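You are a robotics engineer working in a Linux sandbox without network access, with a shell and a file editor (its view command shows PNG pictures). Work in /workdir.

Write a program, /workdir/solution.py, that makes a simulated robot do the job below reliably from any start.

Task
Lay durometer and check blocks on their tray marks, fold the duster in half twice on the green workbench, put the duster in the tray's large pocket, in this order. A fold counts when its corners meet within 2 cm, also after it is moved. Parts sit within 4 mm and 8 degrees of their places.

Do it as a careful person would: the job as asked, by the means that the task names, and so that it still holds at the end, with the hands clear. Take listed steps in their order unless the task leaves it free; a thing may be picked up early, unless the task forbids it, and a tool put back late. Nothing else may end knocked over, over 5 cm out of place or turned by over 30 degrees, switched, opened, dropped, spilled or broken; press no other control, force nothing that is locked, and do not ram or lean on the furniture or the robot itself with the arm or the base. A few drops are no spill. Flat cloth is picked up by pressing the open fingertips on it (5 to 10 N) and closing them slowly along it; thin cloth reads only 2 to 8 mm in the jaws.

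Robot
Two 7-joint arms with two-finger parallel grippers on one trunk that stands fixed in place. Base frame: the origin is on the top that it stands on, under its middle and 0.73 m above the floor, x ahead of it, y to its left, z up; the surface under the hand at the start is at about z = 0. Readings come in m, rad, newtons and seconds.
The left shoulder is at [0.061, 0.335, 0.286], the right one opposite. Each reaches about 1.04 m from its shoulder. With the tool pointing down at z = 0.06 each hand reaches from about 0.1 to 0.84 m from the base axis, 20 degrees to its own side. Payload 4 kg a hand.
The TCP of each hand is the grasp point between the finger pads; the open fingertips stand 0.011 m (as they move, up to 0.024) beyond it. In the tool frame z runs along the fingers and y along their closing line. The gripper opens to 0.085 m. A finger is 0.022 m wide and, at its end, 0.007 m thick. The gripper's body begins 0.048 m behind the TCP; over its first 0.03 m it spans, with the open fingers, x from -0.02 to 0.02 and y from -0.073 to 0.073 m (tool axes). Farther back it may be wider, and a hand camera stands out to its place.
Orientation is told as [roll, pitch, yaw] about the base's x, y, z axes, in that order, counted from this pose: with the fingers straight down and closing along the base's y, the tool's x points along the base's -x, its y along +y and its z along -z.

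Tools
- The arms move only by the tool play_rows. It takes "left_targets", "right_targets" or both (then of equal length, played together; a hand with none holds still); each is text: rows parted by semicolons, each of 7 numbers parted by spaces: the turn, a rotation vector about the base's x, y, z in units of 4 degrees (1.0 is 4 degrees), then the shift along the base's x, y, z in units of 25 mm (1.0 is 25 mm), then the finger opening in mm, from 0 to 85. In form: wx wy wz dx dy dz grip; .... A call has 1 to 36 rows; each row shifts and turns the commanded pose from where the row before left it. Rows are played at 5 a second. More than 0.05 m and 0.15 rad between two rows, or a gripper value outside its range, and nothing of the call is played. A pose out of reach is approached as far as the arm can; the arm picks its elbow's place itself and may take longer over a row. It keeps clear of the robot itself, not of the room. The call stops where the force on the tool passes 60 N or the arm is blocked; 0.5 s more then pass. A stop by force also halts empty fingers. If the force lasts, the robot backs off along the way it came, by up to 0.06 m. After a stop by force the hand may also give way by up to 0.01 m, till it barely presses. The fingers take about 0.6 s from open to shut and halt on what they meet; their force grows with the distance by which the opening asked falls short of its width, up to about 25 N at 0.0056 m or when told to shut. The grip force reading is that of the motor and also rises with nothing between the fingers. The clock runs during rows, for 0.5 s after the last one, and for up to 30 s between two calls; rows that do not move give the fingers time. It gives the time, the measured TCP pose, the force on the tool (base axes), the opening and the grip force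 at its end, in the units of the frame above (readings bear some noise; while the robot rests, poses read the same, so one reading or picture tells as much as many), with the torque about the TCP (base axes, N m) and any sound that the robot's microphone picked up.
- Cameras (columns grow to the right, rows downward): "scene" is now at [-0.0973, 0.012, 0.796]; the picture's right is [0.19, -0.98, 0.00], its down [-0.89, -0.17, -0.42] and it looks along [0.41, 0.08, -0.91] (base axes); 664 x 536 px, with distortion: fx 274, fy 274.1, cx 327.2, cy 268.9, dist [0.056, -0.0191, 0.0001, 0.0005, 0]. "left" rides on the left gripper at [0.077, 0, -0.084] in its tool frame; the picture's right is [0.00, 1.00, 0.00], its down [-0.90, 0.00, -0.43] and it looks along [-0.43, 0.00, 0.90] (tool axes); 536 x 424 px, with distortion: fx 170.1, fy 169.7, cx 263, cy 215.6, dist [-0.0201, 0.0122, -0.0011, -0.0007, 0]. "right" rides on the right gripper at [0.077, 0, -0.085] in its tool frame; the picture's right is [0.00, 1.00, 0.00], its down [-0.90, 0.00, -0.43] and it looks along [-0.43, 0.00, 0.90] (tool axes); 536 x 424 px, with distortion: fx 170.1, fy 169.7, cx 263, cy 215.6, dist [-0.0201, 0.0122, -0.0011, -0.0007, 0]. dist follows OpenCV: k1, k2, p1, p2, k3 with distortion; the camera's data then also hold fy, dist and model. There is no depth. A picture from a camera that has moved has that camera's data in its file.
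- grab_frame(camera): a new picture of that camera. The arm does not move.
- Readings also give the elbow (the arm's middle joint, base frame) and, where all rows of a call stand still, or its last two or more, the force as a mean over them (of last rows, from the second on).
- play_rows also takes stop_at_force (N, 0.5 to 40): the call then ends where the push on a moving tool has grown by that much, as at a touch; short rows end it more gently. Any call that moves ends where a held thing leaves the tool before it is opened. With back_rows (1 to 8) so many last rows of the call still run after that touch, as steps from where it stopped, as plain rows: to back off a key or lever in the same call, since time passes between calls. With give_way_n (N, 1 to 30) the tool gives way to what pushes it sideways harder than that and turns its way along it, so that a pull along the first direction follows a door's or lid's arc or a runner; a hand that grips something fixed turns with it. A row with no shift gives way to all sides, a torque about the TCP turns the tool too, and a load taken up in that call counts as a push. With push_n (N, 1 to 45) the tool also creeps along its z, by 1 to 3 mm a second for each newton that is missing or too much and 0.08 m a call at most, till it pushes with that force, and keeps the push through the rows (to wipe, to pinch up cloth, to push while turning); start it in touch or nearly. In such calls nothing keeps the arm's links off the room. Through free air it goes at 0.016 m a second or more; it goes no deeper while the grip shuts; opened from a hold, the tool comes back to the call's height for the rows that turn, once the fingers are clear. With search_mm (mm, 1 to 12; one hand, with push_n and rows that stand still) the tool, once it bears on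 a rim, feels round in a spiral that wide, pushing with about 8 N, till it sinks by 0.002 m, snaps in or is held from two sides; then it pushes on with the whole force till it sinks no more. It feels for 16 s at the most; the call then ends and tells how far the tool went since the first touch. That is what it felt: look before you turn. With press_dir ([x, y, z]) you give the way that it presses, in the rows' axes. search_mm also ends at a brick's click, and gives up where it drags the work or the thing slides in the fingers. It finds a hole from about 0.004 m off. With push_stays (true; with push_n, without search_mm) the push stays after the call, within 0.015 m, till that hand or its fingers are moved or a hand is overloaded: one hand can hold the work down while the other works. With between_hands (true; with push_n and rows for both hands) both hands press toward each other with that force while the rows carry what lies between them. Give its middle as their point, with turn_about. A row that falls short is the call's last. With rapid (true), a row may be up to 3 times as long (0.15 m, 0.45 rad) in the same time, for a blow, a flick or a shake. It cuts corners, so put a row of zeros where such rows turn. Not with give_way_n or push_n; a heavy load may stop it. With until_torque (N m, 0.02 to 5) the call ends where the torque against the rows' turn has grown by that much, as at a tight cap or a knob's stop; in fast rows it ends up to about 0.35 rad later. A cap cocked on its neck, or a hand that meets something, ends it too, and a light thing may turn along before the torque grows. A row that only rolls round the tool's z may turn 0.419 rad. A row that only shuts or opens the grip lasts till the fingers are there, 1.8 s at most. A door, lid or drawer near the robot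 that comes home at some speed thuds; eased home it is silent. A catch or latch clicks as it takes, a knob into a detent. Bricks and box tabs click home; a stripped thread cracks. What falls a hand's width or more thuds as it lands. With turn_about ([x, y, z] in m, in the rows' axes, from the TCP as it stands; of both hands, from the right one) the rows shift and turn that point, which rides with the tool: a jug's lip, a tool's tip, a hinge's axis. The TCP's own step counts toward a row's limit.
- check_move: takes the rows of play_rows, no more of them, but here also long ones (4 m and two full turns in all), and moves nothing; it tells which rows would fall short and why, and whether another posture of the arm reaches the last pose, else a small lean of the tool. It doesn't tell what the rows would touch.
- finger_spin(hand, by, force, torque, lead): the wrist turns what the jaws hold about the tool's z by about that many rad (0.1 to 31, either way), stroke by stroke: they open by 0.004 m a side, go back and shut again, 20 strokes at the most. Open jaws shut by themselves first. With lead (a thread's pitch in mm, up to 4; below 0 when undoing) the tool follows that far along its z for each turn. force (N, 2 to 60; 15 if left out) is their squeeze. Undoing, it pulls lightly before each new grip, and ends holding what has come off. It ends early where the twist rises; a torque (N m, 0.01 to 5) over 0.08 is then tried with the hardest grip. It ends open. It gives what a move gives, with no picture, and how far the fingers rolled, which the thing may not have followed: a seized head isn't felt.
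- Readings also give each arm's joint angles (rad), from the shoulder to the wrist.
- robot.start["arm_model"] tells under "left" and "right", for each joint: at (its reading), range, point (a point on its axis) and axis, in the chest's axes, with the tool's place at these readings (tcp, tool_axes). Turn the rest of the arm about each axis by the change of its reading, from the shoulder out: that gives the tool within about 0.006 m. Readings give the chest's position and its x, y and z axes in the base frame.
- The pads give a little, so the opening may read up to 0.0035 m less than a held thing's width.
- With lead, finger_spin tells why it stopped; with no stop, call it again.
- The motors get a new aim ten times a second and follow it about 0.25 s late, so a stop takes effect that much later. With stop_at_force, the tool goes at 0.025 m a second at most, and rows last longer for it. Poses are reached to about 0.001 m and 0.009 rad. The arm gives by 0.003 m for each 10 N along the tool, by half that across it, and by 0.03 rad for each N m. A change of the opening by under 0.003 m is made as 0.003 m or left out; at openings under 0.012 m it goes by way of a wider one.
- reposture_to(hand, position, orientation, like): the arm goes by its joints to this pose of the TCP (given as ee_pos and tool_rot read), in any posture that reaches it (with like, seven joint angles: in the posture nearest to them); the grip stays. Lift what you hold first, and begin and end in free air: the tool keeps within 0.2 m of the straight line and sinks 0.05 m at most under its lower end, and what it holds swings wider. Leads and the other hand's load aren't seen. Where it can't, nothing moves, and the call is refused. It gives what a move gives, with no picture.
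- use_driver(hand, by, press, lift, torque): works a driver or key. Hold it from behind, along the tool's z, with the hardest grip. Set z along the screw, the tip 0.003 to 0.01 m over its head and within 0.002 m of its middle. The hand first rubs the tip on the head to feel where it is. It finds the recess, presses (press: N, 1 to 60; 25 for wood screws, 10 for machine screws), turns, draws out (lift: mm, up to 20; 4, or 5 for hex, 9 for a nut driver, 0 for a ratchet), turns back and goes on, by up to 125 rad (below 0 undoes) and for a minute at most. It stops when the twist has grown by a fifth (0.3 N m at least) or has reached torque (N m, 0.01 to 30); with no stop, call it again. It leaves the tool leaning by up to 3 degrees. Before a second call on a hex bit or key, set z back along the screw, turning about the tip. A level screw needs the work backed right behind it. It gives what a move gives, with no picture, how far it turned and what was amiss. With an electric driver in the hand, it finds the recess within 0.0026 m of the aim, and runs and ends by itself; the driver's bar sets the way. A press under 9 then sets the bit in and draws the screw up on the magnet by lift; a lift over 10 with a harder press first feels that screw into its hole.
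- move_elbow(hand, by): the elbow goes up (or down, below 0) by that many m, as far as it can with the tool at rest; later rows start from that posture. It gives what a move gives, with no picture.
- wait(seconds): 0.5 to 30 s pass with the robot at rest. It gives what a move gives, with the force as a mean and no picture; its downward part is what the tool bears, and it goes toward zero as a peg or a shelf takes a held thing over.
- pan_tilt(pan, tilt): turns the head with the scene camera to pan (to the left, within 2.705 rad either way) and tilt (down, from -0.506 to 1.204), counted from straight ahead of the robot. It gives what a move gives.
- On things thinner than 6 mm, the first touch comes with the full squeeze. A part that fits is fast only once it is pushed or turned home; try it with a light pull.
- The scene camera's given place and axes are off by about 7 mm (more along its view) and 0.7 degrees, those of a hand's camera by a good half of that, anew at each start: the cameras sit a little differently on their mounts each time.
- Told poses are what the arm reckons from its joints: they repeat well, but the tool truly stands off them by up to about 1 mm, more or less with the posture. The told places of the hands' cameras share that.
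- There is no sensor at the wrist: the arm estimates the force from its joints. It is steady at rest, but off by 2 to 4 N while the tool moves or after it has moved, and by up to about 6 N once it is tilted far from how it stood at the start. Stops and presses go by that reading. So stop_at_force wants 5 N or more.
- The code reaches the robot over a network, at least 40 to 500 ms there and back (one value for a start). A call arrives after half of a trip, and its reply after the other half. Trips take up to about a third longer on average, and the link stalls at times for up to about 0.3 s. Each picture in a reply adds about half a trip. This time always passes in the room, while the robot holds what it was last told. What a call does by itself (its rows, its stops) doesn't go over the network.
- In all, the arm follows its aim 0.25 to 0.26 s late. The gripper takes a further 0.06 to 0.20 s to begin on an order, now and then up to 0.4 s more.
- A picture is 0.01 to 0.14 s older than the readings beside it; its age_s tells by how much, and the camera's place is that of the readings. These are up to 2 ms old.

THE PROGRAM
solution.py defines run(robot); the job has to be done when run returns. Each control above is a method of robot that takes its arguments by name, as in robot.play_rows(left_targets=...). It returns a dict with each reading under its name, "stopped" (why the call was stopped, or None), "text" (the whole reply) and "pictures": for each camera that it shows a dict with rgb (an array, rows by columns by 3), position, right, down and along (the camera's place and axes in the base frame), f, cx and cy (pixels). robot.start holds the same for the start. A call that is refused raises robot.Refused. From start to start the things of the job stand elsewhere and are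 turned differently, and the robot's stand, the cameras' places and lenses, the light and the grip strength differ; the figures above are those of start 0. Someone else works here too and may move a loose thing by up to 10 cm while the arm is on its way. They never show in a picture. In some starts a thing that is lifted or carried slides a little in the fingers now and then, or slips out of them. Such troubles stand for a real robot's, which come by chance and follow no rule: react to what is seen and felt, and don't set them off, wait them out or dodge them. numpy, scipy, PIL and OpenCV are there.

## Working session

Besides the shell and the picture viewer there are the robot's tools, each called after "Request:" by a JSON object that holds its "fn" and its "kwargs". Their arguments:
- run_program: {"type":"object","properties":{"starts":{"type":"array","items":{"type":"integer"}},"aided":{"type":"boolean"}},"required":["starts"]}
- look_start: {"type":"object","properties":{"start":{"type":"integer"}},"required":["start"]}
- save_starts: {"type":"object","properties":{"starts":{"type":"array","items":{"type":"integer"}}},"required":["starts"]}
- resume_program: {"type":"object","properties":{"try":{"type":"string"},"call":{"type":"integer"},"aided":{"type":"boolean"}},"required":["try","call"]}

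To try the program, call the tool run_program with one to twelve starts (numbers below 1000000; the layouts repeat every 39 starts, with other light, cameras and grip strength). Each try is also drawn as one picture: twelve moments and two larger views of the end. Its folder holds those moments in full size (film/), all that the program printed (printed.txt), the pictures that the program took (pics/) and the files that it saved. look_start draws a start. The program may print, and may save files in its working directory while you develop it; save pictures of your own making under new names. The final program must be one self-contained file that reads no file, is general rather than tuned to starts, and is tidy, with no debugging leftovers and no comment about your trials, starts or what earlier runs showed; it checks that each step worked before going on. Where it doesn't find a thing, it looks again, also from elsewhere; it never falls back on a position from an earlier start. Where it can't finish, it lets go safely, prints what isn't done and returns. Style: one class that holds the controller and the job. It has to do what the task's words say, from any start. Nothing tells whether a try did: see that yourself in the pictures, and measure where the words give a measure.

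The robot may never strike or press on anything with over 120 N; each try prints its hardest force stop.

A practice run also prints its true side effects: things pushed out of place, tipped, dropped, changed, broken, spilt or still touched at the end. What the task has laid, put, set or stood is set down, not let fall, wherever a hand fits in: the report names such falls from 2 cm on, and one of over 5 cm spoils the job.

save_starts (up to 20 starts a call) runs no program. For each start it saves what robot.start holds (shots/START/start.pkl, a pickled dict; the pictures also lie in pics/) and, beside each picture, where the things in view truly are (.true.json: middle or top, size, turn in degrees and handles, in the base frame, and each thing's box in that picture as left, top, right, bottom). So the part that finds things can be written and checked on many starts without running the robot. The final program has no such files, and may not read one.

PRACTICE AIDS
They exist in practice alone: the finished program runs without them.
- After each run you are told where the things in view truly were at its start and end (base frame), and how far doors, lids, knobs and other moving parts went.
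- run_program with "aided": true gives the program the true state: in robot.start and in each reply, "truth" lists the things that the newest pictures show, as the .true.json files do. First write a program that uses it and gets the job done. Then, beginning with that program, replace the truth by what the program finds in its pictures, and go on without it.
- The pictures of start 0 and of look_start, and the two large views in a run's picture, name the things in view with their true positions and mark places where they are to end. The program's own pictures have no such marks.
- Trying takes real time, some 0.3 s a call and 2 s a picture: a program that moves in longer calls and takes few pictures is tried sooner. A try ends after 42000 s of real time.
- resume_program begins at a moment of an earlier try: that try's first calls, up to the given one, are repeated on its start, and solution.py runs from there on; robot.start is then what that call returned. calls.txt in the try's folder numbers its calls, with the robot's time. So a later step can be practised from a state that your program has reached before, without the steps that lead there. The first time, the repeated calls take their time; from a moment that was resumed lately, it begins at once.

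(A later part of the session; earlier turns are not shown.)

```bash
cd /workdir; cat src/e_parts.py
```

```text
    def survey(self):
        """Finds the bench, the tray, the duster and, roughly, the parts."""
        views = {camera: self.view(camera, picture, self.gains[camera]) for camera, picture in self.robot.start["pictures"].items()}
        view = views.pop("scene")
        self.find_bench(view)
        self.find_far_edge(views.values())
        self.find_marks(view)
        self.find_heap(view)
        for name in SHAPES:
            for point in self.candidates(view, name)[:1]:
                self.places[name] = Place(point, 0.0, 0.0)

    def views(self, hand, points):
        """Pictures of the bench, from the head and then from the hand above each of the points."""
        yield self.look("scene")
        for point in points:
            yield self.look_at(hand, point, 0.24, ahead=0.03)
            yield self.look("scene")

    def find_marks(self, view):
        if not self.find_tray(view):
            points = [SHOULDER["left"][:2] + 0.4 * towards(angle) for angle in (-0.2, -0.8, 0.3)]
            if not any(self.find_tray(view) for view in self.views("left", points)):
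                raise Setback("the tray was not found")

    # ----------------------------------------------------------------- parts

    def search(self, name):
        """Finds a part and measures it from close by."""
        points = [SHOULDER["right"][:2] + r * towards(angle) for r, angle in
                  ((0.25, -0.6), (0.4, 0.0), (0.3, 0.9), (0.58, 0.8), (0.42, -0.5))]
        tried = []
        for view in self.views("right", points):
            self.find_heap(view)
            for point in self.candidates(view, name)[:2]:
                earlier = sum(distance(point, other) < 0.03 for other in tried)
                if earlier < 3:
                    tried.append(point)
                    hand = self.nearest_hand(point)
                    yaw = self.easy_yaw(hand, point) + 1.2 * (-1) ** earlier if earlier else None
                    place = self.measure(hand, name, Place(point, 0.0, self.support(point)), yaw)
                    if place:
                        return place
        place = self.measure("left", name, Place(self.in_tray(MARKS[name]), 0.0, FOAM))
        if place is None:
            raise Setback("it was not found")
        return place

    def nearest_hand(self, point):
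        return "left" if self.radius("left", point) < 0.6 else "right"

    def measure(self, hand, name, place, yaw=None):
        """The part's place as seen from right above it, followed if it has moved."""
        for _ in range(3):
            self.sight = self.look_at(hand, place.point, place.base + 0.085, yaw)
            seen = self.part(self.sight, name, place)
            if seen is None or outside(seen.point, self.bench) > 0:
                return None
            settled = distance(seen.point, place.point) < 0.025 and self.support(seen.point) == seen.base
            place = self.places[name] = seen._replace(base=self.support(seen.point))
            if settled:
                return place
        return None

    def grasp_pose(self, place, grasp):
        """Where the TCP is when the fingers hold the part."""
        shape = place.shape
        tilt = grasp.pitch * normal(towards(grasp.yaw))
        height = (shape.grip_height if grasp.final else 0.004) + 0.011 * abs(math.sin(grasp.pitch))
        middle = at(place.point + shape.grip_along * towards(place.angle), place.base + height + 0.005)
        return middle - attitude(grasp.yaw, tilt)[:, 2] * (tip_depth(1000 * grasp.width) - 0.005), tilt

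    def grasps(self, name, place):
        """The ways to take the part, best first. A final one lets the left hand lay it on its mark."""
        shape = place.shape
        plan = plan_view(self.sight, place.point, 0.06, place.base + 0.015, 0.001)
        things = coloured(plan, "orange", *(BLOCKS if name == "durometer" else ("teal", *set(BLOCKS) - {name})))
        for wall, middle in ((self.tray_outline(), -0.004), (self.pocket_outline(), 0.004)):
            things |= np.abs(outside(plan.grid, wall) - middle) < 0.006
        middle, options = place.point + shape.grip_along * towards(place.angle), []
        for hand in HANDS:
            for quarter in range(0, 4, 2 if name == "durometer" else 1):
                yaw = self.yaw_for(hand, middle, place.angle + quarter * PI / 2, 2 * PI)
                width, local = shape.length if quarter % 2 else shape.width, np.abs((plan.grid - middle) @ frame(yaw).T)
                crowded = things[(local[..., 0] < 0.014) & (np.abs(local[..., 1] - width / 2 - 0.011) < 0.008)].mean()
                axis = normal(towards(yaw))
                pitch = max((self.lean(hand, at(middle, z), axis) @ axis for z in (0.03, 0.09)), key=abs)
                pitch = min(pitch, STEEPEST - shape.tipping * (width == shape.width))
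                final = hand == "left" and pitch == 0 and quarter % 2 == 0 and not shape.tipping and place.base < FOAM
                cost = 2 * abs(pitch) + (0.4 * quarter if final else 1.0) + 6 * crowded
                cost += 1.5 * (width != shape.width) + shape.tipping * (quarter > 0)
                cost += 100 * self.strain(hand, at(middle, 0.03), pitch * axis) + 0.05 * abs(yaw - self.pose(hand)[3])
                cost += 3 * max(0.0, abs(yaw - self.easy_yaw(hand, middle)) - 2.2)
                cost += 3 * (distance(middle, SHOULDER[HANDS[hand == "left"]]) < 0.22)
                options.append((cost, Grasp(hand, yaw, pitch, width, final)))
        return [grasp for _, grasp in sorted(options)]

    def pick(self, name, place, choice):
        """Takes the part and lifts it a little."""
        for _ in range(3):
            grasp = self.grasps(name, place)[choice]
            hand, before = grasp.hand, place
            place = self.measure(hand, name, place, grasp.yaw)
            if place is None:
                raise Setback("it was lost from sight")
            change = wrap(place.angle - before.angle)
            if distance(place.point, before.point) < 0.012 and abs(change) < 0.2 and place.shape == before.shape:
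                break
        else:
            raise Setback("it does not lie still")
        grasp = grasp._replace(yaw=grasp.yaw + change)
        goal, tilt = self.grasp_pose(place, grasp)
        opening = 1000 * grasp.width + (16 if hand in self.calibrated else 26)
        if not self.move({hand: [way(goal + 0.05 * UP, grasp.yaw, opening, tilt), way(goal + 0.024 * UP, tilt=tilt)]}):
            raise Setback("the hand does not get to it")
        if not self.move({hand: way(goal, tilt=tilt)}, stop_at_force=12):
            raise Setback("the fingers met something")
        self.move({hand: way(grip=0)})
        pose = self.pose(hand)
        offset = np.array([(place.point - pose[:2]) @ towards(pose[3]), place.base - pose[2]])
        hold = Hold(hand, name, place.shape, grasp.width, grasp.pitch, offset, wrap(round((place.angle - grasp.yaw) / (PI / 2)) * PI / 2))
        self.check_hold(hold)
        self.hold = hold
        self.move({hand: way(pose[:3] + 0.03 * UP, tilt=tilt)}, step=0.02)
        self.check_hold(hold)
        return hold, grasp.final

    def holds(self, hold):
        return abs(self.width(hold.hand) - hold.width) < 0.004

    def check_hold(self, hold):
        if not self.holds(hold):
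            raise Setback("it is not in the fingers")

    def held_at(self, hold, point, base, yaw):
        """The waypoint that brings the held part's underside to this point and height."""
        return way(at(point - hold.offset[0] * towards(yaw), base - hold.offset[1]), yaw, None, hold.pitch * normal(towards(yaw)))

    def route(self, hand, start, goal, margin):
        """The corners of a short way that does not lead over the duster, and the way's cost."""
        vias = np.stack(np.meshgrid(np.arange(0.14, 0.6, 0.03), np.arange(-0.5, 0.5, 0.03)), -1).reshape(-1, 2)
        vias = np.vstack([(start + goal) / 2, vias[outside(vias, self.bench) < -0.04]])
        parts = np.linspace(0, 1, 12)[:, None, None]
        points = np.concatenate([start + parts * (vias - start), vias + parts * (goal - vias)])
        radii = self.radius(hand, points)
        inner, outer = min(0.28, *self.radius(hand, [start, goal])), max(0.66, *self.radius(hand, [start, goal]))
        barred = (radii < inner - 0.005) | (radii > outer + 0.005) | (distance(points, POSTS[0]) < 0.16)
        over = np.clip(margin - outside(points, self.heap), 0, None).max(0) if self.heap is not None else 0 * vias[:, 0]
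        costs = distance(start, vias) + distance(vias, goal) + 10 * barred.any(0) + 10 * np.minimum(over, 0.06)
        best = np.argmin(costs)
        return vias[best], over[best] > 0.01, costs[best]

    def carry(self, hold, goal, yaw):
        """Carries the held part low over the bench."""
        hand, now = hold.hand, self.pose(hold.hand)
        start = now[:2] + hold.offset[0] * towards(now[3])
        via, over_heap, _ = self.route(hand, start, goal, hold.shape.radius + 0.015)
        share = distance(start, via) / max(distance(start, via) + distance(via, goal), 1e-6)
        middle = self.easy_yaw(hand, via) + (1 - share) * self.twist(hand) + share * (yaw - self.easy_yaw(hand, goal))
        stations = [(start, now[3])] + self.line(hand, start, via, now[3], middle) + self.line(hand, via, goal, middle, yaw)
        path = []
        for point, turn in stations[:-1]:
            position, _, _, tilt = self.held_at(hold, point, 0.085 if over_heap else CARRY, turn)
            path.append(way(position, turn, None, tilt if self.strain(hand, position, tilt) == 0 else None))
        arrived = self.move({hand: path + [self.held_at(hold, goal, CARRY, yaw)]}, step=0.04, hold=1)
        self.check_hold(hold)
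        if not arrived:
            raise Setback("the hand did not get there")

    def free_spot(self, hold, for_hand):
        """A clear spot on the bench that both hands reach, and the yaw to set the part down with."""
        size, start = hold.shape.radius, self.position(hold.hand)[:2]
        spots = np.stack(np.meshgrid(np.arange(0.16, 0.56, 0.03), np.arange(-0.33, 0.4, 0.03)), -1).reshape(-1, 2)
        room = [outside(spots, self.tray_outline()) - 0.03, -outside(spots, self.bench) - 0.025]
        room += [distance(spots, post) - 0.15 for post in POSTS]
        room += [distance(spots, place.point) - SHAPES[name].radius - 0.025 for name, place in self.places.items() if name != hold.name]
        room += [outside(spots, self.heap) - 0.025] if self.heap is not None else []
        costs = 30 * np.clip(size - np.min(room, axis=0), 0, None) + distance(spots, start)
        for hand, reach in ((hold.hand, 0.63), (for_hand, 0.58)):
            costs += 20 * np.clip(np.abs(self.radius(hand, spots) - (reach + 0.3) / 2) - (reach - 0.3) / 2, 0, None)
        spot = min(spots[np.argsort(costs)[:25]], key=lambda spot: costs[distance(spots, spot).argmin()]
                   + self.route(hold.hand, start, spot, size + 0.015)[2] - distance(spot, start)
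                   + self.route(for_hand, spot, self.in_tray(MARKS[hold.name]), size + 0.015)[2])

        def bother(yaw):
            position, _, _, tilt = self.held_at(hold, spot, 0.02, yaw)
            awkward = abs(wrap(yaw + hold.turn - self.easy_yaw(for_hand, spot)))
            return abs(yaw - self.pose(hold.hand)[3]) + 5 * max(0.0, awkward - 1.6) + 200 * self.strain(hold.hand, position, tilt)

        return spot, min(self.easy_yaw(hold.hand, spot) + np.linspace(-2.2, 2.2, 45), key=bother)

    def lower(self, hold, point, base, yaw):
        """Lowers the held part until it bears on something, and tells at what height that was."""
        self.move({hold.hand: self.held_at(hold, point, base + 0.014, yaw)}, hold=1)
        self.check_hold(hold)
        self.move({hold.hand: self.held_at(hold, point, base - 0.002, yaw)}, stop_at_force=8, step=0.003)
        return self.position(hold.hand)[2] + hold.offset[1]

    def let_go(self, hand):
        pose, self.hold = self.pose(hand), None
        opening = min(85.0, max(20.0, 1000 * self.width(hand) + 11))
        self.move({hand: [way(grip=opening), way(pose[:3] + 0.05 * UP, tilt=pose[4:])]}, step=0.03)

    def hand_over(self, hold):
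        """Sets the part down where the left hand can take it. A tumbled block is tipped onto its next face."""
        tipped, tipping = hold, hold.shape.tipping * (hold.width == hold.shape.width)
        if tipping:
            middle = frame(tipping) @ (hold.offset + (0.0, hold.shape.height / 2))
            tipped = hold._replace(pitch=hold.pitch + tipping, offset=middle - (0.0, 0.0175))
        spot, yaw = self.free_spot(tipped, "left")
        self.carry(hold, spot, yaw)
        self.lower(tipped, spot, 0.0, yaw)
        self.let_go(hold.hand)
        self.places[hold.name] = Place(spot, yaw + hold.turn * (not tipping), 0.0, hold.shape)

    def insert(self, hold, feel):
        """Lays the held part into the recess of its mark."""
        hand, name = hold.hand, hold.name
        for _ in range(3):
            point = self.in_tray(MARKS[name])
            yaw = self.yaw_for(hand, point, self.tray.angle - hold.turn, 2 * PI)
            self.carry(hold, point + (CAMERA_OFFSET + hold.offset[0]) * towards(yaw), yaw)
            view = self.look(hand)
            mark = self.mark(view, name, point)
            if mark is None:
                self.find_marks(self.look("scene"))
                continue
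            self.note_mark(name, mark)
            if distance(mark.point, point) < 0.02:
                break
        else:
            raise Setback("its mark was not found")
        yaw += wrap(mark.angle - hold.turn - yaw)
        self.move({hand: self.held_at(hold, mark.point, CARRY, yaw)})
        base = self.lower(hold, mark.point, RECESS_FLOOR, yaw)
        if base > RECESS_FLOOR + 0.004 and feel:
            self.move({hand: way()}, push_n=10, search_mm=5)
            base = self.position(hand)[2] + hold.offset[1]
        if base > RECESS_FLOOR + 0.004:
            raise Setback("it does not go into its recess")
        self.let_go(hand)
        self.places[name] = mark

    def seated(self, name):
        """Whether the part lies on the floor of its recess."""
        mark = self.places[name]
        place = self.part(self.look_at("left", mark.point, mark.base + 0.085, self.yaw_for("left", mark.point, mark.angle)), name, mark)
        return (place is not None and place.shape == SHAPES[name]
                and distance(place.point, mark.point) < 0.003 and abs(wrap(place.angle - mark.angle)) < 0.1)

    def find_tray_by_parts(self):
        """Finds the tray anew, by the parts that lie in it."""
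        point = self.in_tray(MARKS["yellow"])
        view = self.look_at("left", point, 0.13, self.yaw_for("left", point, self.tray.angle + PI / 2))
        places = {name: self.part(view, name, Place(self.in_tray(MARKS[name]), 0.0, RECESS_FLOOR)) for name in ("durometer", "blue")}
        if all(places.values()):
            row = places["blue"].point - places["durometer"].point
            if abs(np.linalg.norm(row) - distance(MARKS["blue"], MARKS["durometer"])) < 0.006:
                self.note_mark("blue", Place(places["blue"].point, heading(row), RECESS_FLOOR))

    def lay(self, name):
        """Takes one part to its mark."""
        place, insertions, mishaps = None, 0, 0
        for _ in range(16):
            try:
                place = place or self.search(name)
                handy = name == BLOCKS[-1] or name in BLOCKS and 0.3 < self.radius("right", place.point) < 0.56
                if handy and "right" not in self.calibrated and mishaps < 2 and not place.shape.tipping:
                    self.calibrate("right", place.point, place.base + BLOCK.height)
                hold, final = self.pick(name, place, mishaps // 2 % 3)
                if not final:
                    self.hand_over(hold)
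                    place, mishaps = self.places[name], 0
                    continue
                insertions += 1
                self.insert(hold, feel=insertions > 1)
                if self.seated(name):
                    return
                raise Setback("it does not sit in its recess")
            except TROUBLES as setback:
                print("%s: %s" % (name, setback))
                mishaps += self.hold is None
                place = self.places[name] if self.recover() else None
        raise Setback("the %s is not on its mark" % name)

    def recover(self):
        """Frees the fingers. True if they held a part, which now stands on the bench."""
        hold = self.hold
        if hold and self.holds(hold):
            try:
                self.hand_over(hold)
                return True
            except Setback:
                pose = self.pose(hold.hand)
                if self.holds(hold):
                    self.move({hold.hand: way(at(pose, -hold.offset[1]), tilt=pose[4:])}, stop_at_force=8)
        for hand in HANDS:
            if self.position(hand)[2] < 0.07 or self.grip[hand] == 0:
                self.let_go(hand)
        return False

    def lay_parts(self):
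        for _ in range(3):
            self.calibrate("left", self.in_tray(MARKS["red"]), RECESS_FLOOR)
            if "left" in self.calibrated:
                break
            self.find_marks(self.look("left"))
        self.find_tray(self.look("left"))
        for name in SHAPES:
            self.lay(name)
```

```bash
cd /workdir; cat src/f_cloth.py src/g_unfold.py
```

```text
    # ----------------------------------------------------- seeing the duster

    def outlines(self, view, near, reach, step):
        """The points along the edge of each piece of the duster that shows on the bench, in order; the largest piece first."""
        plan = plan_view(view, near, reach, 0.001, step)
        tray = np.vstack([self.tray_outline(), along_ray(view, self.tray_outline(), RIM, 0.0)])
        cloth = (plan.rgb[..., 1] < 0.78 * plan.rgb[..., 0]) & (plan.rgb[..., 0] > 0.12) & plan.seen
        cloth &= (outside(plan.grid, tray) > 4 * step) & (outside(plan.grid, self.bench) < 0.1)
        orange = coloured(plan, "orange")
        edges = [contour(plan, patch) for patch in patches(plan, opened(plan, cloth, step), 0.001) if orange[patch].mean() > 0.5]
        if not edges:
            raise Setback("it is not in sight")
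        return edges

    def outline(self, view, near, reach, step):
        return self.outlines(view, near, reach, step)[0]

    def outline_in_tray(self, view):
        """The outline of the duster where it lies on the tray's wood, which is less pure in colour. None if it doesn't."""
        plan = plan_view(view, self.in_tray(POCKET), 0.2, 0.015, 0.0015)
        red, green, blue = np.moveaxis(cv2.blur(plan.rgb, (3, 3)), -1, 0)
        cloth = opened(plan, (blue < 0.32 * red) & (green < 0.78 * red) & (red > 0.5), 0.003)
        for patch in patches(plan, opened(plan, closed(plan, cloth, 0.006), 0.009), 0.004):
            if outside(plan.grid[patch], self.pocket_outline()).min() < -0.06:
                return contour(plan, patch)
        return None

    def whole_outline(self):
        return self.outline(self.look("scene"), (0.35, self.bench[:, 1].mean()), (0.36, 0.62), 0.003)

    def sheet(self, near, height=0.29):
        """The duster as the right hand sees it from above."""
        for _ in range(3):
            edge = self.outline(self.look_at("right", near, height, PI, 0.057), near, 0.32, 0.0015)
            middle = (edge.min(0) + edge.max(0)) / 2
            if distance(middle, near) < 0.04:
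                break
            near = middle
        return sheet_of(edge)

    def locate(self):
        self.travel(self.parking(*HANDS))
        edge = self.outline_in_tray(self.look("scene"))
        if edge is not None:
            self.fetch(edge)
        return self.sheet(self.whole_outline().mean(0))

    def corner_yaw(self, hand, corner):
        return self.yaw_for(hand, corner.tip, heading(corner.inward) + (PI if hand == "right" else -PI) / 2, 2 * PI)

    def examine(self, guesses):
        """Looks at a corner from right above it with each of the hands."""
        corners = {}
        for _ in range(3):
            self.travel({hand: self.viewpoint(hand, guess.tip, 0.1, self.corner_yaw(hand, guess)) for hand, guess in guesses.items()})
            for hand, guess in guesses.items():
                corner = corner_of(self.outline(self.look(hand), guess.tip, 0.15, 0.001), guess.tip, guess.inward)
                if corner is None:
                    raise Setback("its corner is not where it was expected")
                corners[hand] = corner if corner.inward @ guess.inward > 0.85 else corner._replace(inward=guess.inward)
            guesses = {hand: corners[hand] for hand, guess in guesses.items() if distance(corners[hand].tip, guess.tip) > 0.035}
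            if not guesses:
                return corners
        raise Setback("it does not lie still")

    # --------------------------------------------------- fingers on the cloth

    def jaws(self, hand, pinch, opening, height):
        """The waypoint with the fingertips at this height and the inner finger on its anchor. Wide jaws stay level."""
        axis = normal(towards(pinch.yaw)) if pinch.opening > AJAR else None
        tilt = self.lean(hand, at(pinch.anchor + pinch.outward * pinch.opening / 4000, 0.02), axis)
        axes = attitude(pinch.yaw, tilt)
        height += self.support(pinch.anchor) + np.abs(axes[2, :2]) @ (FINGERTIP + (0.0, opening / 2000))
        tips = at(pinch.anchor + pinch.outward * opening / 2000, height)
        return way(tips - axes[:, 2] * tip_depth(opening), pinch.yaw, opening, tilt)

    def press(self, pinches, above, start=None):
        """Sets the fingertips on the cloth, and tells the heights to aim at for a steady pressure."""
        self.move({hand: [self.jaws(hand, pinch, pinch.opening if start is None else start, height) for height in (above, min(above, 0.01), -0.001)]
                   for hand, pinch in pinches.items()}, step=[0.045, 0.03, 0.006], hold=1)
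        if self.state["stopped"] or any(distance(self.position(hand), self.aim[hand]) > 0.008 for hand in pinches):
            raise Setback("the fingers did not get onto it")
        return {hand: self.position(hand)[2] - self.aim[hand][2] - 0.004 for hand in pinches}

    def gather(self, pinches, heights):
        """Closes the pressing fingers, so that a pleat rises between them."""
        self.move({hand: [self.jaws(hand, pinch, opening, heights[hand]) for opening in np.linspace(pinch.opening, 14, 8)]
                   + [self.jaws(hand, pinch, 0, heights[hand] + 0.001)] for hand, pinch in pinches.items()}, pressing=True, hold=2)

    def has_cloth(self, hand):
        return self.grip[hand] == 0 and self.width(hand) > 0.0007

    def check_cloth(self, *hands):
        if not all(self.has_cloth(hand) for hand in hands):
            raise Setback("it is not in the fingers")

    def take_corners(self, guesses, doubled=False):
        """Pinches a corner with each of the hands. It does so again where the hold is thin, or is of both layers of a doubled duster."""
        styles = dict.fromkeys(guesses, (0.056, NIP))
        for last in (False, True):
            pinches = {hand: Pinch(corner.tip + styles[hand][0] * corner.inward, -corner.inward, self.corner_yaw(hand, corner), styles[hand][1])
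                       for hand, corner in self.examine({hand: guesses[hand] for hand in styles}).items()}
            self.gather(pinches, self.press(pinches, 0.04))
            styles = {hand: (0.064, NIP) for hand in pinches if self.width(hand) < 0.0013}
            styles.update({hand: (0.059, TOP) for hand in pinches if doubled and self.width(hand) > 0.0023})
            if last or not styles:
                break
            self.spread({hand: pinches[hand] for hand in styles})
        self.check_cloth(*guesses)

    def spread(self, pinches):
        """Opens the fingers while they press on the cloth, which smooths the pleat between them, and lifts them."""
        heights = self.press(pinches, 0.002, 0.0)
        count = round(max(pinch.opening for pinch in pinches.values()) / 6)
        self.move({hand: [self.jaws(hand, pinch, opening, heights[hand]) for opening in np.linspace(14, pinch.opening, count)]
                   for hand, pinch in pinches.items()}, pressing=True, hold=2)
        for _ in range(2):
            if self.move({hand: [self.jaws(hand, pinch, pinch.opening, height) for height in (0.012, 0.06)] for hand, pinch in pinches.items()}):
                break

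    def unhand(self, *hands, opening=22.0):
        """Opens the fingers where they are and lifts them off."""
        poses = {hand: self.pose(hand) for hand in hands}
        self.move({hand: [way(grip=opening)] + [way(pose[:3] + rise * UP, tilt=pose[4:]) for rise in (0.003, 0.015, 0.07)]
                   for hand, pose in poses.items()}, step=0.03)

    def fingertips(self, hand):
        pose = self.pose(hand)
        return pose[:3] + attitude(pose[3], pose[4:])[:, 2] * tip_depth(1000 * self.width(hand))

    def held(self, points, height, yaws=None):
        """Waypoints for hands that hold the cloth, with the fingertips over these points."""
        goals = {}
        for hand, point in points.items():
            tilt = self.lean(hand, at(point, height + tip_depth(0)))
            goals[hand] = way(at(point, height) - attitude(0.0, tilt)[:, 2] * tip_depth(0), yaws and yaws[hand], None, tilt)
        return goals

    def convey(self, *stations, step=0.035, hold=0):
        """Takes the cloth through the stations, and checks that it is still held."""
        self.move({hand: [station[hand] for station in stations] for hand in stations[0]}, step=step, hold=hold)
        if self.state["stopped"]:
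            raise Setback("the hands were stopped")
        self.check_cloth(*stations[0])

    def abreast(self, x, y, span):
        return {"left": np.array([x, y + span / 2]), "right": np.array([x, y - span / 2])}

    def span(self):
        return distance(self.fingertips("left"), self.fingertips("right"))

    def tauten(self, most):
        """Draws the hands apart until the cloth between them is taut, and tells at what distance it just hangs slack."""
        apart = at(unit((self.position("left") - self.position("right"))[:2]), 0.0) * (most - self.span()) / 2
        self.move({hand: way(self.position(hand) + sense * apart, tilt=self.pose(hand)[4:]) for hand, sense in zip(HANDS, (1, -1))},
                  step=0.0025, stop_at_force=6)
        self.check_cloth(*HANDS)
        return self.span() - 0.006

    def hang(self, y, span, height, yaws=None):
        """Lifts the duster clear of the bench, with the hands side by side."""
        self.convey(self.held({hand: self.fingertips(hand)[:2] for hand in HANDS}, 0.06), self.held(self.abreast(0.42, y, span), height, yaws))

    def over_edge(self, y, span, length):
        """Stations that draw the hanging duster in over the bench's far edge, so that no corner tucks itself under."""
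        return [self.held(self.abreast(self.far_edge + ahead, y, span), height)
                for ahead, height in ((0.05, length + 0.05), (0.05, 0.8 * length - 0.01), (-0.07, 0.55 * length))]

    def put_down(self):
        """Lays whatever the hands still hold of the duster on the bench, and frees them."""
        holders = [hand for hand in HANDS if self.has_cloth(hand)]
        idle = [hand for hand in HANDS if hand not in holders]
        if idle:
            self.unhand(*idle, opening=50.0)
            self.travel(self.parking(*idle))
        if holders:
            points = self.abreast(0.32, self.workplace(), min(self.span() - 0.02, 0.24) if len(holders) == 2 else 0.0)
            points = {hand: points[hand] for hand in holders}
            height = max(self.fingertips(hand)[2] for hand in holders)
            stations = [self.held({hand: point + (ahead, 0.0) for hand, point in points.items()}, z) for ahead, z in ((0.08, max(height, 0.1)), (0.0, 0.02))]
            self.move({hand: [station[hand] for station in stations] for hand in holders}, step=0.035)
            self.unhand(*holders, opening=50.0)

    # ------------------------------------------------------------- unfolding

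    def tray_side(self):
        return self.tray_outline()[:, 1].min()

    def workplace(self):
        """The line beside the tray along which the duster is spread and folded."""
        return min(self.tray_side() - 0.205, -0.03)

    def bother(self, hand, spot):
        """How hard it is for the hand to pinch here; from 1 on it can't."""
        return (30 * self.strain(hand, at(spot, 0.02), LEVEL) + (distance(spot, POSTS[0]) < 0.16) + (spot[0] > self.far_edge - 0.035)
                + (outside(spot, self.tray_outline()) < 0.045))

    def fetch(self, edge):
        """Lifts the duster out of the tray's pocket and lays it on the bench."""
        spots = (edge + edge.mean(0)) / 2
        spot = spots[distance(spots, self.in_tray(POCKET)).argmin()]
        pinches = {"left": Pinch(spot, LEVEL, self.yaw_for("left", spot, PI), PLEAT)}
        self.travel({"left": self.jaws("left", pinches["left"], PLEAT, 0.1)})
        self.gather(pinches, self.press(pinches, 0.07))
        self.convey(self.held({"left": spot}, 0.3))
        self.put_down()
        self.travel(self.parking("left"))

    def trail(self, edge, liking):
        """The right hand lifts the heap by the point of its edge that is liked best and drags it out. Gives the corner that trails."""
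        inwards = np.array([unit(edge.mean(0) - point) for point in edge])
        spots = edge + 0.025 * inwards
        best = np.argmax([like - self.bother("right", spot) for like, spot in zip(liking, spots)])
        pinches = {"right": Pinch(spots[best], LEVEL, self.yaw_for("right", spots[best], heading(inwards[best]) + PI / 2), NIP)}
        self.travel({"right": self.jaws("right", pinches["right"], NIP, 0.1), **self.parking("left")})
        self.gather(pinches, self.press(pinches, 0.07))
        start = np.array([0.36, min(self.tray_side() + 0.02, 0.12)])
        end = np.array([0.36, max(start[1] - 0.5, -0.42)])
        yaw = {"right": self.yaw_for("right", start, PI, 2 * PI)}
        self.convey(self.held({"right": spots[best]}, 0.12), self.held({"right": start}, 0.46, yaw), hold=3)
        self.convey(self.held({"right": (start + end) / 2}, 0.25), self.held({"right": end}, 0.02))
        edge = self.whole_outline()
        tip = edge[distance(edge, end).argmax()]
        return Corner(tip, unit(end - tip), 0.0, 0.0)

    def draw_out(self, edge):
        """Drags the heap out, if need be again by its end, until it is long enough for two hands."""
        liking = distance(edge, edge.mean(0))
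        for _ in range(3):
            end = self.trail(edge, liking)
            if distance(end.tip, self.fingertips("right")) > 0.275:
                return end
            self.unhand("right", opening=50.0)
            edge = self.sheet(end.tip + 0.1 * end.inward, 0.22).edge
            liking = -distance(edge, end.tip)
        raise Setback("it does not draw out")

    def drape(self, end):
        """The left hand takes the trailing corner too, and both lay the duster out. The right hand takes the corner that trails then."""
        self.take_corners({"left": end})
        left = np.array([min(self.far_edge - 0.3, 0.25), min(self.tray_side() - 0.07, 0.06)])
        self.hang(left[1] - 0.15, self.span() - 0.01, 0.34)
        span = self.tauten(0.43) - 0.004
        lag = min(0.31 - left[0], span / 2)
        line = unit((lag, -math.sqrt(span ** 2 - lag ** 2)))
        self.convey(*self.over_edge(left[1] - span / 2, span, 0.26), self.held({"left": left, "right": left + span * line}, 0.02))
        self.unhand("right", opening=40.0)
        near = left + 0.18 * (line + normal(line))
        self.travel({"right": self.viewpoint("right", near, 0.22, PI, 0.057)})
        edge = self.outline(self.look("right"), near, 0.3, 0.0015)
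        apex = edge[(edge @ normal(line) - (distance(edge, left) > SIDE - 0.01)).argmax()]
        if distance(apex, left) < 0.2:
            raise Setback("no other corner shows")
        self.take_corners({"right": Corner(apex, -normal(line), 0.0, 0.0)}, doubled=span > 0.355)

    def lay_flat(self, span=None):
        """The hands hold two corners of a side. They hang the duster up and lay it down towards the robot."""
        y, near = self.workplace(), min(self.far_edge - 0.32, 0.25)
        self.hang(y, span or 0.2, 0.35, {hand: self.yaw_for(hand, (0.35, y), sense * PI / 4, 2 * PI) for hand, sense in zip(HANDS, (1, -1))})
        span = span or self.tauten(0.256)
        self.convey(*self.over_edge(y, span, SIDE - 0.035), self.held(self.abreast(near + 0.06, y, span), 0.04),
                    self.held(self.abreast(near, y, span), 0.015))
        self.unhand(*HANDS, opening=30.0)
        return self.sheet(np.array([near + SIDE / 2 - 0.035, y]))

    def best_side(self, edge):
        """The two corners by which the duster is best taken next, if any show."""
        options = []
        for first, second, length in straight_sides(edge):
            corners = dict(zip(HANDS, (first, second) if normal(second.tip - first.tip) @ first.inward < 0 else (second, first)))
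            cost = 10 * second.blunt + 3 * (SIDE - length)
            for hand, corner in corners.items():
                twist = abs(self.corner_yaw(hand, corner) - self.easy_yaw(hand, corner.tip))
                cost += 2 * self.bother(hand, corner.tip + 0.04 * corner.inward) + 0.1 * twist + (twist > 2.2)
            options.append((cost + 2 * (corners["left"].tip[1] < corners["right"].tip[1]), corners))
        cost, corners = min(options, key=lambda option: option[0], default=(np.inf, None))
        return corners if cost < 1.4 else None

    def wipe(self, corner, middle):
        """Unrolls a turned-up corner: one hand strokes it outwards while the other holds the duster down."""
        hand, other = HANDS if corner.tip[1] > middle[1] else HANDS[::-1]
        spot, start = middle + 0.06 * corner.inward + (0.0, 0.05 if other == "left" else -0.05), np.clip(2 * corner.blunt + 0.04, 0.11, 0.16)
        pin = Pinch(spot, LEVEL, self.yaw_for(other, spot, PI, 2 * PI), 40.0)
        stroke = Pinch(corner.tip + start * corner.inward, LEVEL, self.yaw_for(hand, corner.tip, heading(corner.inward) + PI / 2), AJAR)
        self.travel({hand: self.jaws(hand, stroke, AJAR, 0.07), other: self.jaws(other, pin, pin.opening, 0.07)})
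        heights = self.press({hand: stroke, other: pin}, 0.04)
        path = [self.jaws(hand, stroke._replace(anchor=corner.tip + inside * corner.inward), AJAR, heights[hand] + lift)
                for inside, lift in [(inside, 0.003) for inside in np.linspace(start, -0.01, 4)] + [(-0.025, 0.06)]]
        self.move({hand: path, other: [self.jaws(other, pin, pin.opening, heights[other] - 0.002)]}, step=0.015, pressing=True)
        self.move({other: self.jaws(other, pin, pin.opening, 0.06)}, step=0.03)

    def smooth(self, sheet):
        """Wipes the blunt corners of a duster that is nearly spread."""
        for most in (0.012, 0.016, 0.016):
            square = full_size(sheet)
            blunt = [corner for corner in square.corners if corner.blunt > most]
            if not blunt or share(sheet.edge) < 0.72:
                break
            for corner in blunt:
                self.wipe(corner, square.middle)
            before, sheet = sheet, self.sheet(square.middle)
            if share(sheet.edge) < share(before.edge) + 0.005:
                break
        return sheet

    def spread_out(self):
        """Gets the duster to lie flat and square, with four pointed corners."""
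        sheet, turns = None, 0
        for _ in range(12):
            try:
                sheet = self.smooth(sheet or self.locate())
                square = full_size(sheet)
                if share(sheet.edge) > 0.88 and abs(sheet.angle) < 0.3 and max(corner.blunt for corner in square.corners) < 0.016:
                    return square
                corners = self.best_side(sheet.edge) if share(sheet.edge) > 0.42 + 0.15 * min(turns, 3) else None
                if corners:
                    self.take_corners(corners, doubled=share(sheet.edge) < 0.6)
                    sheet, turns = self.lay_flat(min(self.span() - 0.003, 0.25) if self.span() > 0.24 else None), turns + 1
                else:
                    self.drape(self.draw_out(sheet.edge))
                    sheet, turns = self.lay_flat(), 0
            except TROUBLES as setback:
                print("duster: %s" % setback)
                self.put_down()
                sheet = None
        raise Setback("the duster is not spread out")
```

```bash
cd /workdir; cat src/h_clamp.py src/h_fold.py src/i_job.py; echo ------; cat dev/p1.py; echo -----; cat dev/f1.py; echo ----; cat dev/u3.py
```

```text
    # ---------------------------------------------- holding the duster's faces

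    def slide(self, spots, *stations):
        """Presses on the duster at the spots and takes it along. A station tells where their middle is then, and how far it has turned."""
        middle, opening = np.mean(list(spots.values()), axis=0), 70.0 / len(spots)

        def pins(centre, turn):
            return {hand: Pinch(centre + (spot - middle) @ frame(turn), LEVEL, PI + turn - stations[-1][1] / len(spots), opening)
                    for hand, spot in spots.items()}

        self.travel({hand: self.jaws(hand, pin, opening, 0.045) for hand, pin in pins(middle, 0.0).items()})
        heights = self.press(pins(middle, 0.0), 0.025)
        path = [(pins(*station), 0.002) for station in stations] + [(pins(*stations[-1]), lift) for lift in (0.003, 0.012, 0.05)]
        self.move({hand: [self.jaws(hand, pin[hand], opening, heights[hand] + lift) for pin, lift in path] for hand in spots}, step=0.02, pressing=True)

    def sideways(self, hand, tip, slant, roll=0.0, splay=None, opening=0.0):
        """The waypoint of a hand that points in from its own side, with the lower fingertip at this place. It splays so as to reach."""
        for swing in sorted(SPLAY + np.linspace(-0.6, 0.6, 13), key=lambda angle: abs(angle - SPLAY)) if splay is None else [splay]:
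            tilt, yaw = -slant * normal(towards(-SENSE[hand] * (PI / 2 + swing))), PI - SENSE[hand] * (swing + roll)
            axes = attitude(yaw, tilt)
            position = tip + axes[:, 1] * np.sign(axes[2, 1]) * opening / 2000 - axes[:, 2] * tip_depth(opening)
            if self.strain(hand, position, tilt) == 0:
                break
        return way(position, yaw, opening, tilt)

    def overhang(self, hand, guess):
        """Where the duster's side crosses the bench's far edge, and how far it reaches beyond."""
        view = self.look(hand)
        edge = self.outline(view, guess, 0.12, 0.001)
        side = np.median([SENSE[hand] * (SENSE[hand] * edge[np.abs(edge[:, 0] - self.far_edge - ahead) < 0.002, 1]).max()
                          for ahead in np.arange(-0.008, 0.009, 0.004)])
        return side, edge[np.abs(edge[:, 1] - side) < 0.02, 0].max() - self.far_edge - 0.003

    def clamp(self, width):
        """Takes the two corners that hang over the bench's far edge by their faces."""
        guesses = self.abreast(self.far_edge, self.workplace(), width)
        self.travel({hand: self.viewpoint(hand, point, 0.09, PI)
                     for hand, point in self.abreast(self.far_edge + 0.1, self.workplace(), max(width, 0.2)).items()})
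        corners = {hand: self.overhang(hand, guesses[hand]) for hand in HANDS}
        path = [(-0.03, 0.05, 60.0), (-0.02, -0.032, 60.0), (BITE, -0.032, 60.0), (BITE, -0.014, 60.0), (BITE, -0.004, 44.0), (BITE, -0.002, 28.0),
                (BITE, -0.001, 14.0), (BITE, 0.0, 0.0)]
        self.move({hand: [self.sideways(hand, np.array([self.far_edge + CLEARANCE, side - SENSE[hand] * inside, z]), SLANT, 0.0, SPLAY, opening)
                          for inside, z, opening in path] for hand, (side, _) in corners.items()},
                  step=[0.045, 0.03, 0.02, 0.01, 0.006, 0.006, 0.006, 0.006], hold=2)
        self.check_cloth(*HANDS)
        left, right = corners["left"][0], corners["right"][0]
        return Clamp((left + right) / 2, left - right - 2 * BITE - 0.002, {hand: corners[hand][1] - CLEARANCE for hand in HANDS})

    def clamped(self, points, height, *stance):
        return {hand: self.sideways(hand, at(point, height), *stance) for hand, point in points.items()}

    def station(self, clamp, ahead, height, *stance):
        return self.clamped(self.abreast(self.far_edge + ahead, clamp.y, clamp.span), height, *stance)

    def lay_off(self, points, height, stance, opening):
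        """Opens the fingers and draws them out sideways from under the corners."""
        self.move({hand: [self.sideways(hand, at(point + (0.0, SENSE[hand] * out), height + rise), *stance, opening)
                          for out, rise in ((0.0, 0.0), (0.0, 0.0), (0.028, 0.004), (0.035, 0.05))]
                   for hand, point in points.items()}, step=0.012)

    def push_out(self, sheet):
        """Slides the spread duster until its far side hangs over the bench's edge."""
        middle = (sheet.corners[0].tip + sheet.corners[3].tip) / 2 - 0.06 * towards(sheet.angle)
        aside = (sheet.half[1] - 0.05) * normal(towards(sheet.angle))
        self.slide({hand: middle + SENSE[hand] * aside for hand in HANDS}, (np.array([self.far_edge + OVERHANG - 0.06, self.workplace()]), -sheet.angle))

    def turn_strip(self, strip):
        """Turns the strip by a quarter, so that its right end hangs over the bench's edge."""
        aside, beyond = (strip.half[1] - 0.06) * normal(towards(strip.angle)), OVERHANG - strip.half[1]
        self.slide({hand: strip.middle + SENSE[hand] * aside for hand in HANDS},
                   *[(np.array([self.far_edge + ahead, self.workplace()]), turn - strip.angle)
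                     for ahead, turn in ((-0.17, 0.3), (-0.19, 0.65), (-0.195, 1.0), (-0.18, 1.3), (-0.16, PI / 2), (beyond, PI / 2))])

    def turn_packet(self, packet):
        """Turns the folded duster by a quarter, so that its loose corners hang over the bench's edge."""
        self.slide({"right": packet.middle}, *[(np.array([self.far_edge + ahead, self.workplace()]), -PI / 2 - packet.angle)
                                               for ahead in (-0.14, OVERHANG - packet.half[1])])

    def lay_on(self, clamp, ahead, forward, stance, opening):
        """Sets the corners in the fingers on the two that lie about so far from the bench's edge, in the direction in which the hands are going."""
        points = {}
        for hand, guess in self.abreast(self.far_edge + ahead, clamp.y, clamp.span + 2 * BITE).items():
            corner = corner_of(self.outline(self.look(hand), guess, 0.12, 0.001), guess, unit((-forward, -SENSE[hand])))
            if corner is None:
                raise Setback("its lower corners do not show")
            points[hand] = corner.tip - (forward * (clamp.excess[hand] - 0.003), SENSE[hand] * BITE)
        middle = (points["left"] + points["right"]) / 2
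        points = {hand: middle + unit(point - middle) * min(distance(point, middle), clamp.span / 2) for hand, point in points.items()}
        self.convey(self.clamped({hand: point - (0.012 * forward, 0.0) for hand, point in points.items()}, 0.04, *stance),
                    self.clamped(points, 0.01, *stance), step=0.015)
        self.lay_off(points, 0.01, stance, opening)

    def fold_sheet(self):
        """Hangs the duster up by its far corners, draws its lower half in over the bench's edge, and lays the upper half back onto it."""
        clamp = self.clamp(SIDE)
        self.convey(self.station(clamp, 0.025, 0.04, SLANT, 0.3, SPLAY), self.station(clamp, 0.035, 0.2, SLANT, 1.0), self.station(clamp, 0.05, 0.345, SLANT, 1.2), hold=2)
        self.convey(*[self.station(clamp, ahead, height, SLANT, 1.3) for ahead, height in ((0.05, 0.25), (-0.07, 0.175), (-0.22, 0.155))])
        self.convey(self.station(clamp, -0.16, 0.145, SLANT, 1.1), self.station(clamp, -0.1, 0.085, SLANT, 0.5), step=0.025)
        self.lay_on(clamp, -0.025, 1, (0.8, 0.0, SPLAY), 14.0)

    def fold_strip(self):
        """Lays the strip's far end over onto its near end."""
        clamp = self.clamp(SIDE / 2)
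        self.convey(self.station(clamp, 0.0, 0.035, SLANT, 0.3, SPLAY), self.station(clamp, -0.06, 0.105, SLANT, 0.8, 0.2), self.station(clamp, -0.13, 0.16, SLANT, 1.3, 0.3),
                    self.station(clamp, -0.19, 0.14, 0.95, 1.8, 0.4), self.station(clamp, -0.235, 0.09, 0.8, 2.1, 0.5), step=0.025)
        self.lay_on(clamp, OVERHANG - SIDE, -1, (0.65, 2.4, 0.5), 18.0)

    def lift_in(self):
        """Hangs the folded duster up by its far corners and lays it into the pocket."""
        clamp = self.clamp(SIDE / 2)
        x, y = self.in_tray(POCKET)
        over, ahead = clamp._replace(y=y), x - self.far_edge
        self.convey(self.station(clamp, 0.025, 0.04, SLANT, 0.3, SPLAY), self.station(clamp, -0.03, 0.2, 0.8, 1.1), self.station(over, ahead - 0.07, 0.22, 0.8, 1.2), hold=2)
        points = {hand: point - (clamp.excess[hand], 0.0) for hand, point in self.abreast(x + SIDE / 4, y, clamp.span).items()}
        self.convey(self.station(over, ahead - 0.085, 0.17, 0.8, 1.2), self.station(over, ahead - 0.01, 0.1, 0.7, 0.7),
                    self.clamped(points, POCKET_FLOOR + 0.012, 0.55, 0.0, SPLAY), step=0.025)
        self.lay_off(points, POCKET_FLOOR + 0.012, (0.55, 0.0, SPLAY), 22.0)

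    # --------------------------------------------------------------- folding

    def lopsided(self, hand, inward):
        """By how much the duster is longer on the one side of the hand than on the other, to the left of this direction."""
        tips = self.fingertips(hand)[:2]
        edges = [edge for edge in self.outlines(self.look(hand), tips, 0.22, 0.001) if distance(edge, tips).min() < 0.1]
        along, across = frame(heading(inward)) @ (np.vstack(edges) - tips).T
        rows = [across[np.abs(along - place) < 0.002] for place in np.arange(0.02, 0.056, 0.005)]
        if min(len(row) for row in rows) == 0:
            raise Setback("it is not under the hand")
        return np.median([row.max() + row.min() for row in rows])

    def take_middle(self, pinches, layers):
        """Pinches both ends of a line, such that the duster is equally long on either side of it."""
        line = unit(pinches["right"].anchor - pinches["left"].anchor)
        inwards, biases = {"left": line, "right": -line}, dict.fromkeys(HANDS, 0.0)
        for _ in range(4):
            self.move({hand: self.jaws(hand, pinch, PLEAT, 0.06) for hand, pinch in pinches.items()}, hold=1)
            for hand, pinch in pinches.items():
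                shift = self.lopsided(hand, inwards[hand]) / 2 + biases[hand]
                pinches[hand] = pinch._replace(anchor=pinch.anchor + shift * normal(inwards[hand]))
            self.gather(pinches, self.press(pinches, 0.03))
            offsets = {hand: self.lopsided(hand, inwards[hand]) for hand in HANDS}
            if (all(0.0005 + 0.0008 * layers < self.width(hand) < 0.014 and abs(offsets[hand]) < 0.01 + 0.004 * layers for hand in HANDS)
                    and (layers == 1 or self.width("right") < 0.0065)):
                return
            biases = {hand: np.clip(biases[hand] + offsets[hand] / 6, -0.008, 0.008) for hand in HANDS}
            self.spread(pinches)
        raise Setback("it was not pinched along its middle")

    def checked(self, sheet, size):
        """A folded duster is no larger than its size, and fills it, only if its corners meet."""
        if np.abs(2 * sheet.half - size).max() > 0.022 or max(corner.blunt for corner in sheet.corners) > 0.03:
            raise Setback("its corners do not meet")
        return sheet

    def fold_once(self, sheet):
        """Lifts the duster along its middle so that it doubles, and lays it down towards the robot."""
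        across = normal(towards(sheet.angle))
        spots = {hand: sheet.middle + sense * (sheet.half[1] - 0.016) * across for hand, sense in zip(HANDS, (1, -1))}
        turns = {"left": PI / 2, "right": -PI / 2}
        pinches = {hand: Pinch(spots[hand], LEVEL, self.yaw_for(hand, spots[hand], sheet.angle + turns[hand], 2 * PI), PLEAT) for hand in HANDS}
        self.travel({hand: self.jaws(hand, pinch, PLEAT, 0.06) for hand, pinch in pinches.items()})
        self.take_middle(pinches, 1)
        y, span, crease = self.workplace(), self.span() - 0.002, min(self.far_edge - 0.21, 0.31)
        self.hang(y, span, 0.19, {hand: pinch.yaw - sheet.angle for hand, pinch in pinches.items()})
        self.convey(*self.over_edge(y, span, 0.135), self.held(self.abreast(crease + 0.05, y, span), 0.014))
        self.lay_over({hand: np.array([-1.0, 0.0]) for hand in HANDS})
        return self.checked(self.sheet(np.array([crease + SIDE / 4, y]), 0.2), (SIDE / 2, SIDE))

    def lay_over(self, forwards):
        """Lets go of the pleats, and tips them over with the trailing finger."""
        tips = {hand: self.fingertips(hand)[:2] for hand in forwards}
        height = min(self.fingertips(hand)[2] for hand in forwards)
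        yaws = {hand: self.pose(hand)[3] for hand in forwards}
        self.move({hand: [self.jaws(hand, Pinch(tips[hand] + ahead * forward, LEVEL, yaws[hand], 0.0), 30.0, z)
                          for ahead, z in ((0.0, height), (0.035, height - 0.004), (0.055, height - 0.018), (0.055, 0.07))]
                   for hand, forward in forwards.items()}, step=0.015)

    def fold_again(self, strip):
        """Lifts the strip along its middle so that it doubles, and lays it down towards the tray."""
        along = towards(strip.angle)
        spots = {"left": strip.middle + along * (strip.half[0] - 0.14), "right": strip.middle + along * (strip.half[0] - 0.025)}
        pinches = {hand: Pinch(spots[hand], LEVEL, self.yaw_for(hand, spots[hand], strip.angle + turn, 2 * PI), PLEAT)
                   for hand, turn in zip(HANDS, (0.0, PI))}
        self.travel({hand: self.jaws(hand, pinch._replace(anchor=pinch.anchor + 0.06 * sense * normal(along)), PLEAT, 0.08)
                     for (hand, pinch), sense in zip(pinches.items(), (1, -1))})
        self.take_middle(pinches, 2)
        spots = {hand: self.fingertips(hand)[:2] + 0.001 * along * (hand == "left") for hand in HANDS}

        def station(shift, height):
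            return self.held({hand: spot + shift * normal(along) for hand, spot in spots.items()}, height)

        self.convey(station(0.0, 0.05), station(-0.03, 0.12), station(-0.08, 0.17), step=0.03, hold=2)
        self.convey(station(-0.08, 0.15), station(-0.04, 0.12), station(0.09, 0.025), station(0.11, 0.008), step=0.025)
        self.unhand(*HANDS, opening=30.0)
        return self.checked(self.sheet(strip.middle + 0.035 * normal(along), 0.15), (SIDE / 2, SIDE / 2))

    def stow(self, packet):
        """Takes the folded duster by its last crease and draws it over the tray's rim into the pocket."""
        across = normal(towards(packet.angle))
        crease = packet.middle + across * packet.half[1]
        pinch = Pinch(crease - 0.012 * across, LEVEL, self.yaw_for("left", crease, packet.angle + PI, 2 * PI), 44.0)
        self.travel({"left": self.jaws("left", pinch, pinch.opening, 0.08), **self.parking("right")})
        self.move({"left": [self.jaws("left", pinch, opening, height) for opening, height in ((44.0, 0.04), (44.0, 0.005), (0.0, 0.005))]}, step=0.02, hold=2)
        self.check_cloth("left")
        pocket, rim_side = self.in_tray(POCKET), self.tray_side()
        yaw = {"left": self.yaw_for("left", pocket, PI, 2 * PI)}
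        self.convey(self.held({"left": pinch.anchor + 0.01 * across}, 0.03), self.held({"left": (pocket[0], rim_side - 0.01)}, 0.07, yaw),
                    self.held({"left": pocket}, 0.06), self.held({"left": pocket + (0.0, 0.07)}, POCKET_FLOOR + 0.012), step=0.025)
        self.unhand("left", opening=30.0)
        edge = self.outline_in_tray(self.look_at("left", pocket, 0.2, ahead=0.06))
        if edge is None or outside(edge, self.pocket_outline()).max() > 0.005:
            raise Setback("it does not lie in the pocket")
        self.checked(sheet_of(edge), (SIDE / 2, SIDE / 2))

    # --------------------------------------------------------------- the job

    def put_away(self):
        for _ in range(8):
            sheet = self.spread_out()
            try:
                packet = self.fold_again(self.fold_once(sheet))
                self.find_tray_by_parts()
                self.stow(packet)
                return
            except TROUBLES as setback:
                print("duster: %s" % setback)
                self.put_down()
        raise Setback("its folds did not come out right")

    def run(self):
        steps = [(self.survey, "finding the things"), (self.lay_parts, "laying the parts on their marks"),
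                 (self.put_away, "folding the duster and putting it into the pocket")]
        try:
            while steps:
                steps[0][0]()
                steps.pop(0)
        except (*TROUBLES, self.robot.Refused) as setback:
            print("Not done: %s (%s)" % ("; ".join(words for _, words in steps), setback))
            if any(self.has_cloth(hand) for hand in HANDS) and not self.hold:
                self.put_down()
            self.recover()
        self.travel(self.parking(*HANDS))


def run(robot):
    Job(robot).run()
------
for n in ('overhang', 'slide', 'clamp'): trace(n, lambda j, a, r: cloth(j) + ' ' + hands(j))
def flat(j):
    sheet, turns = None, 0
    for _ in range(8):
        try:
            sheet = sheet or j.locate()
            if share(sheet.edge) > 0.8 and abs(sheet.angle) < 0.3 and max(sheet.corners[k].blunt for k in (0, 3)) < 0.016: return sheet
            corners = j.best_side(sheet.edge) if share(sheet.edge) > 0.42 + 0.15 * min(turns, 3) else None
            if corners:
                j.take_corners(corners, doubled=share(sheet.edge) < 0.6)
                sheet, turns = j.lay_flat(min(j.span() - 0.003, 0.25) if j.span() > 0.24 else None), turns + 1
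            else:
                j.drape(j.draw_out(sheet.edge)); sheet, turns = j.lay_flat(), 0
        except TROUBLES as setback:
            log('SETBACK', setback); j.put_down(); sheet = None
def prep(j):
    j.survey(); j.far_edge = truth(j, 'green workbench')[0]['top'][0] + 0.34
    for h, m in MOUNTS.get(key(j), {}).items(): j.mounts[h] = np.array(m)
    clear_parts(j)
    sheet = flat(j)
    j.move({'right': way()})
    checkpoint(j, 'flat', middle=sheet.middle)
def run(robot): guarded(Job(Counted(robot, 0)), prep)
-----
for n in ('overhang', 'slide', 'clamp', 'lay_off'): trace(n, lambda j, a, r: cloth(j) + ' ' + hands(j))
_convey = Job.convey
def convey(j, *a, **k):
    _convey(j, *a, **k)
    if PEEK: peek(j, PEEK, 'convey'); log('   ', joints(j))
Job.convey = convey
_clamp = Job.clamp
def clamp(j, *a):
    r = _clamp(j, *a); peek(j, 'left', 'clamped'); return r
Job.clamp = clamp
_corner_of = corner_of
def corner_of(*a):
    r = _corner_of(*a); log('   corner', fmt(r)); return r
PEEK = 'scene'
def first(j):
    sheet = j.sheet(j.extra['middle'])
    j.push_out(sheet); checkpoint(j, 'out')
    j.fold_sheet()
    strip = j.sheet(np.array([j.far_edge - 0.11, j.workplace()]), 0.2)
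    j.move({'right': way()}); checkpoint(j, 'strip', middle=strip.middle)
    second(j, strip)
def second(j, strip=None):
    strip = strip or j.sheet(j.extra['middle'], 0.2)
    j.turn_strip(strip); checkpoint(j, 'turned')
    turned(j)
def turned(j):
    j.fold_strip()
    packet = j.sheet(np.array([j.far_edge - 0.21, j.workplace()]), 0.15)
    j.move({'right': way()}); checkpoint(j, 'packet', middle=packet.middle)
    third(j, packet)
def third(j, packet=None):
    packet = packet or j.sheet(j.extra['middle'], 0.15)
    j.turn_packet(packet)
    t = truth(j, 'wooden kit tray')
    if t: j.tray = Place(np.array(t[0]['centre'][:2]), PI / 2, 0.0)
    j.lift_in()
    j.outline_in_tray(j.look_at('left', j.in_tray(POCKET), 0.2, ahead=0.06))
def run(robot): guarded(restored(robot, CK), STAGE)
----
_unhand = Job.unhand
def unhand(j, *h, **k):
    peek(j, h[0], 'before unhand'); _unhand(j, *h, **k)
Job.unhand = unhand
_away = Job.put_away
def put_away(j):
    log('PARTS DONE', j.state['t'], time.time() - _T0); limit(j, LIMIT); _away(j)
Job.put_away = put_away
_mv = Job.move
def mv(j, paths, **kw):
    r = _mv(j, paths, **kw)
    if kw.get('pressing') and kw.get('step') == 0.015: log('   wiped', hands(j))
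    return r
Job.move = mv
def run(robot): guarded(Job(robot), lambda j: j.run())
```

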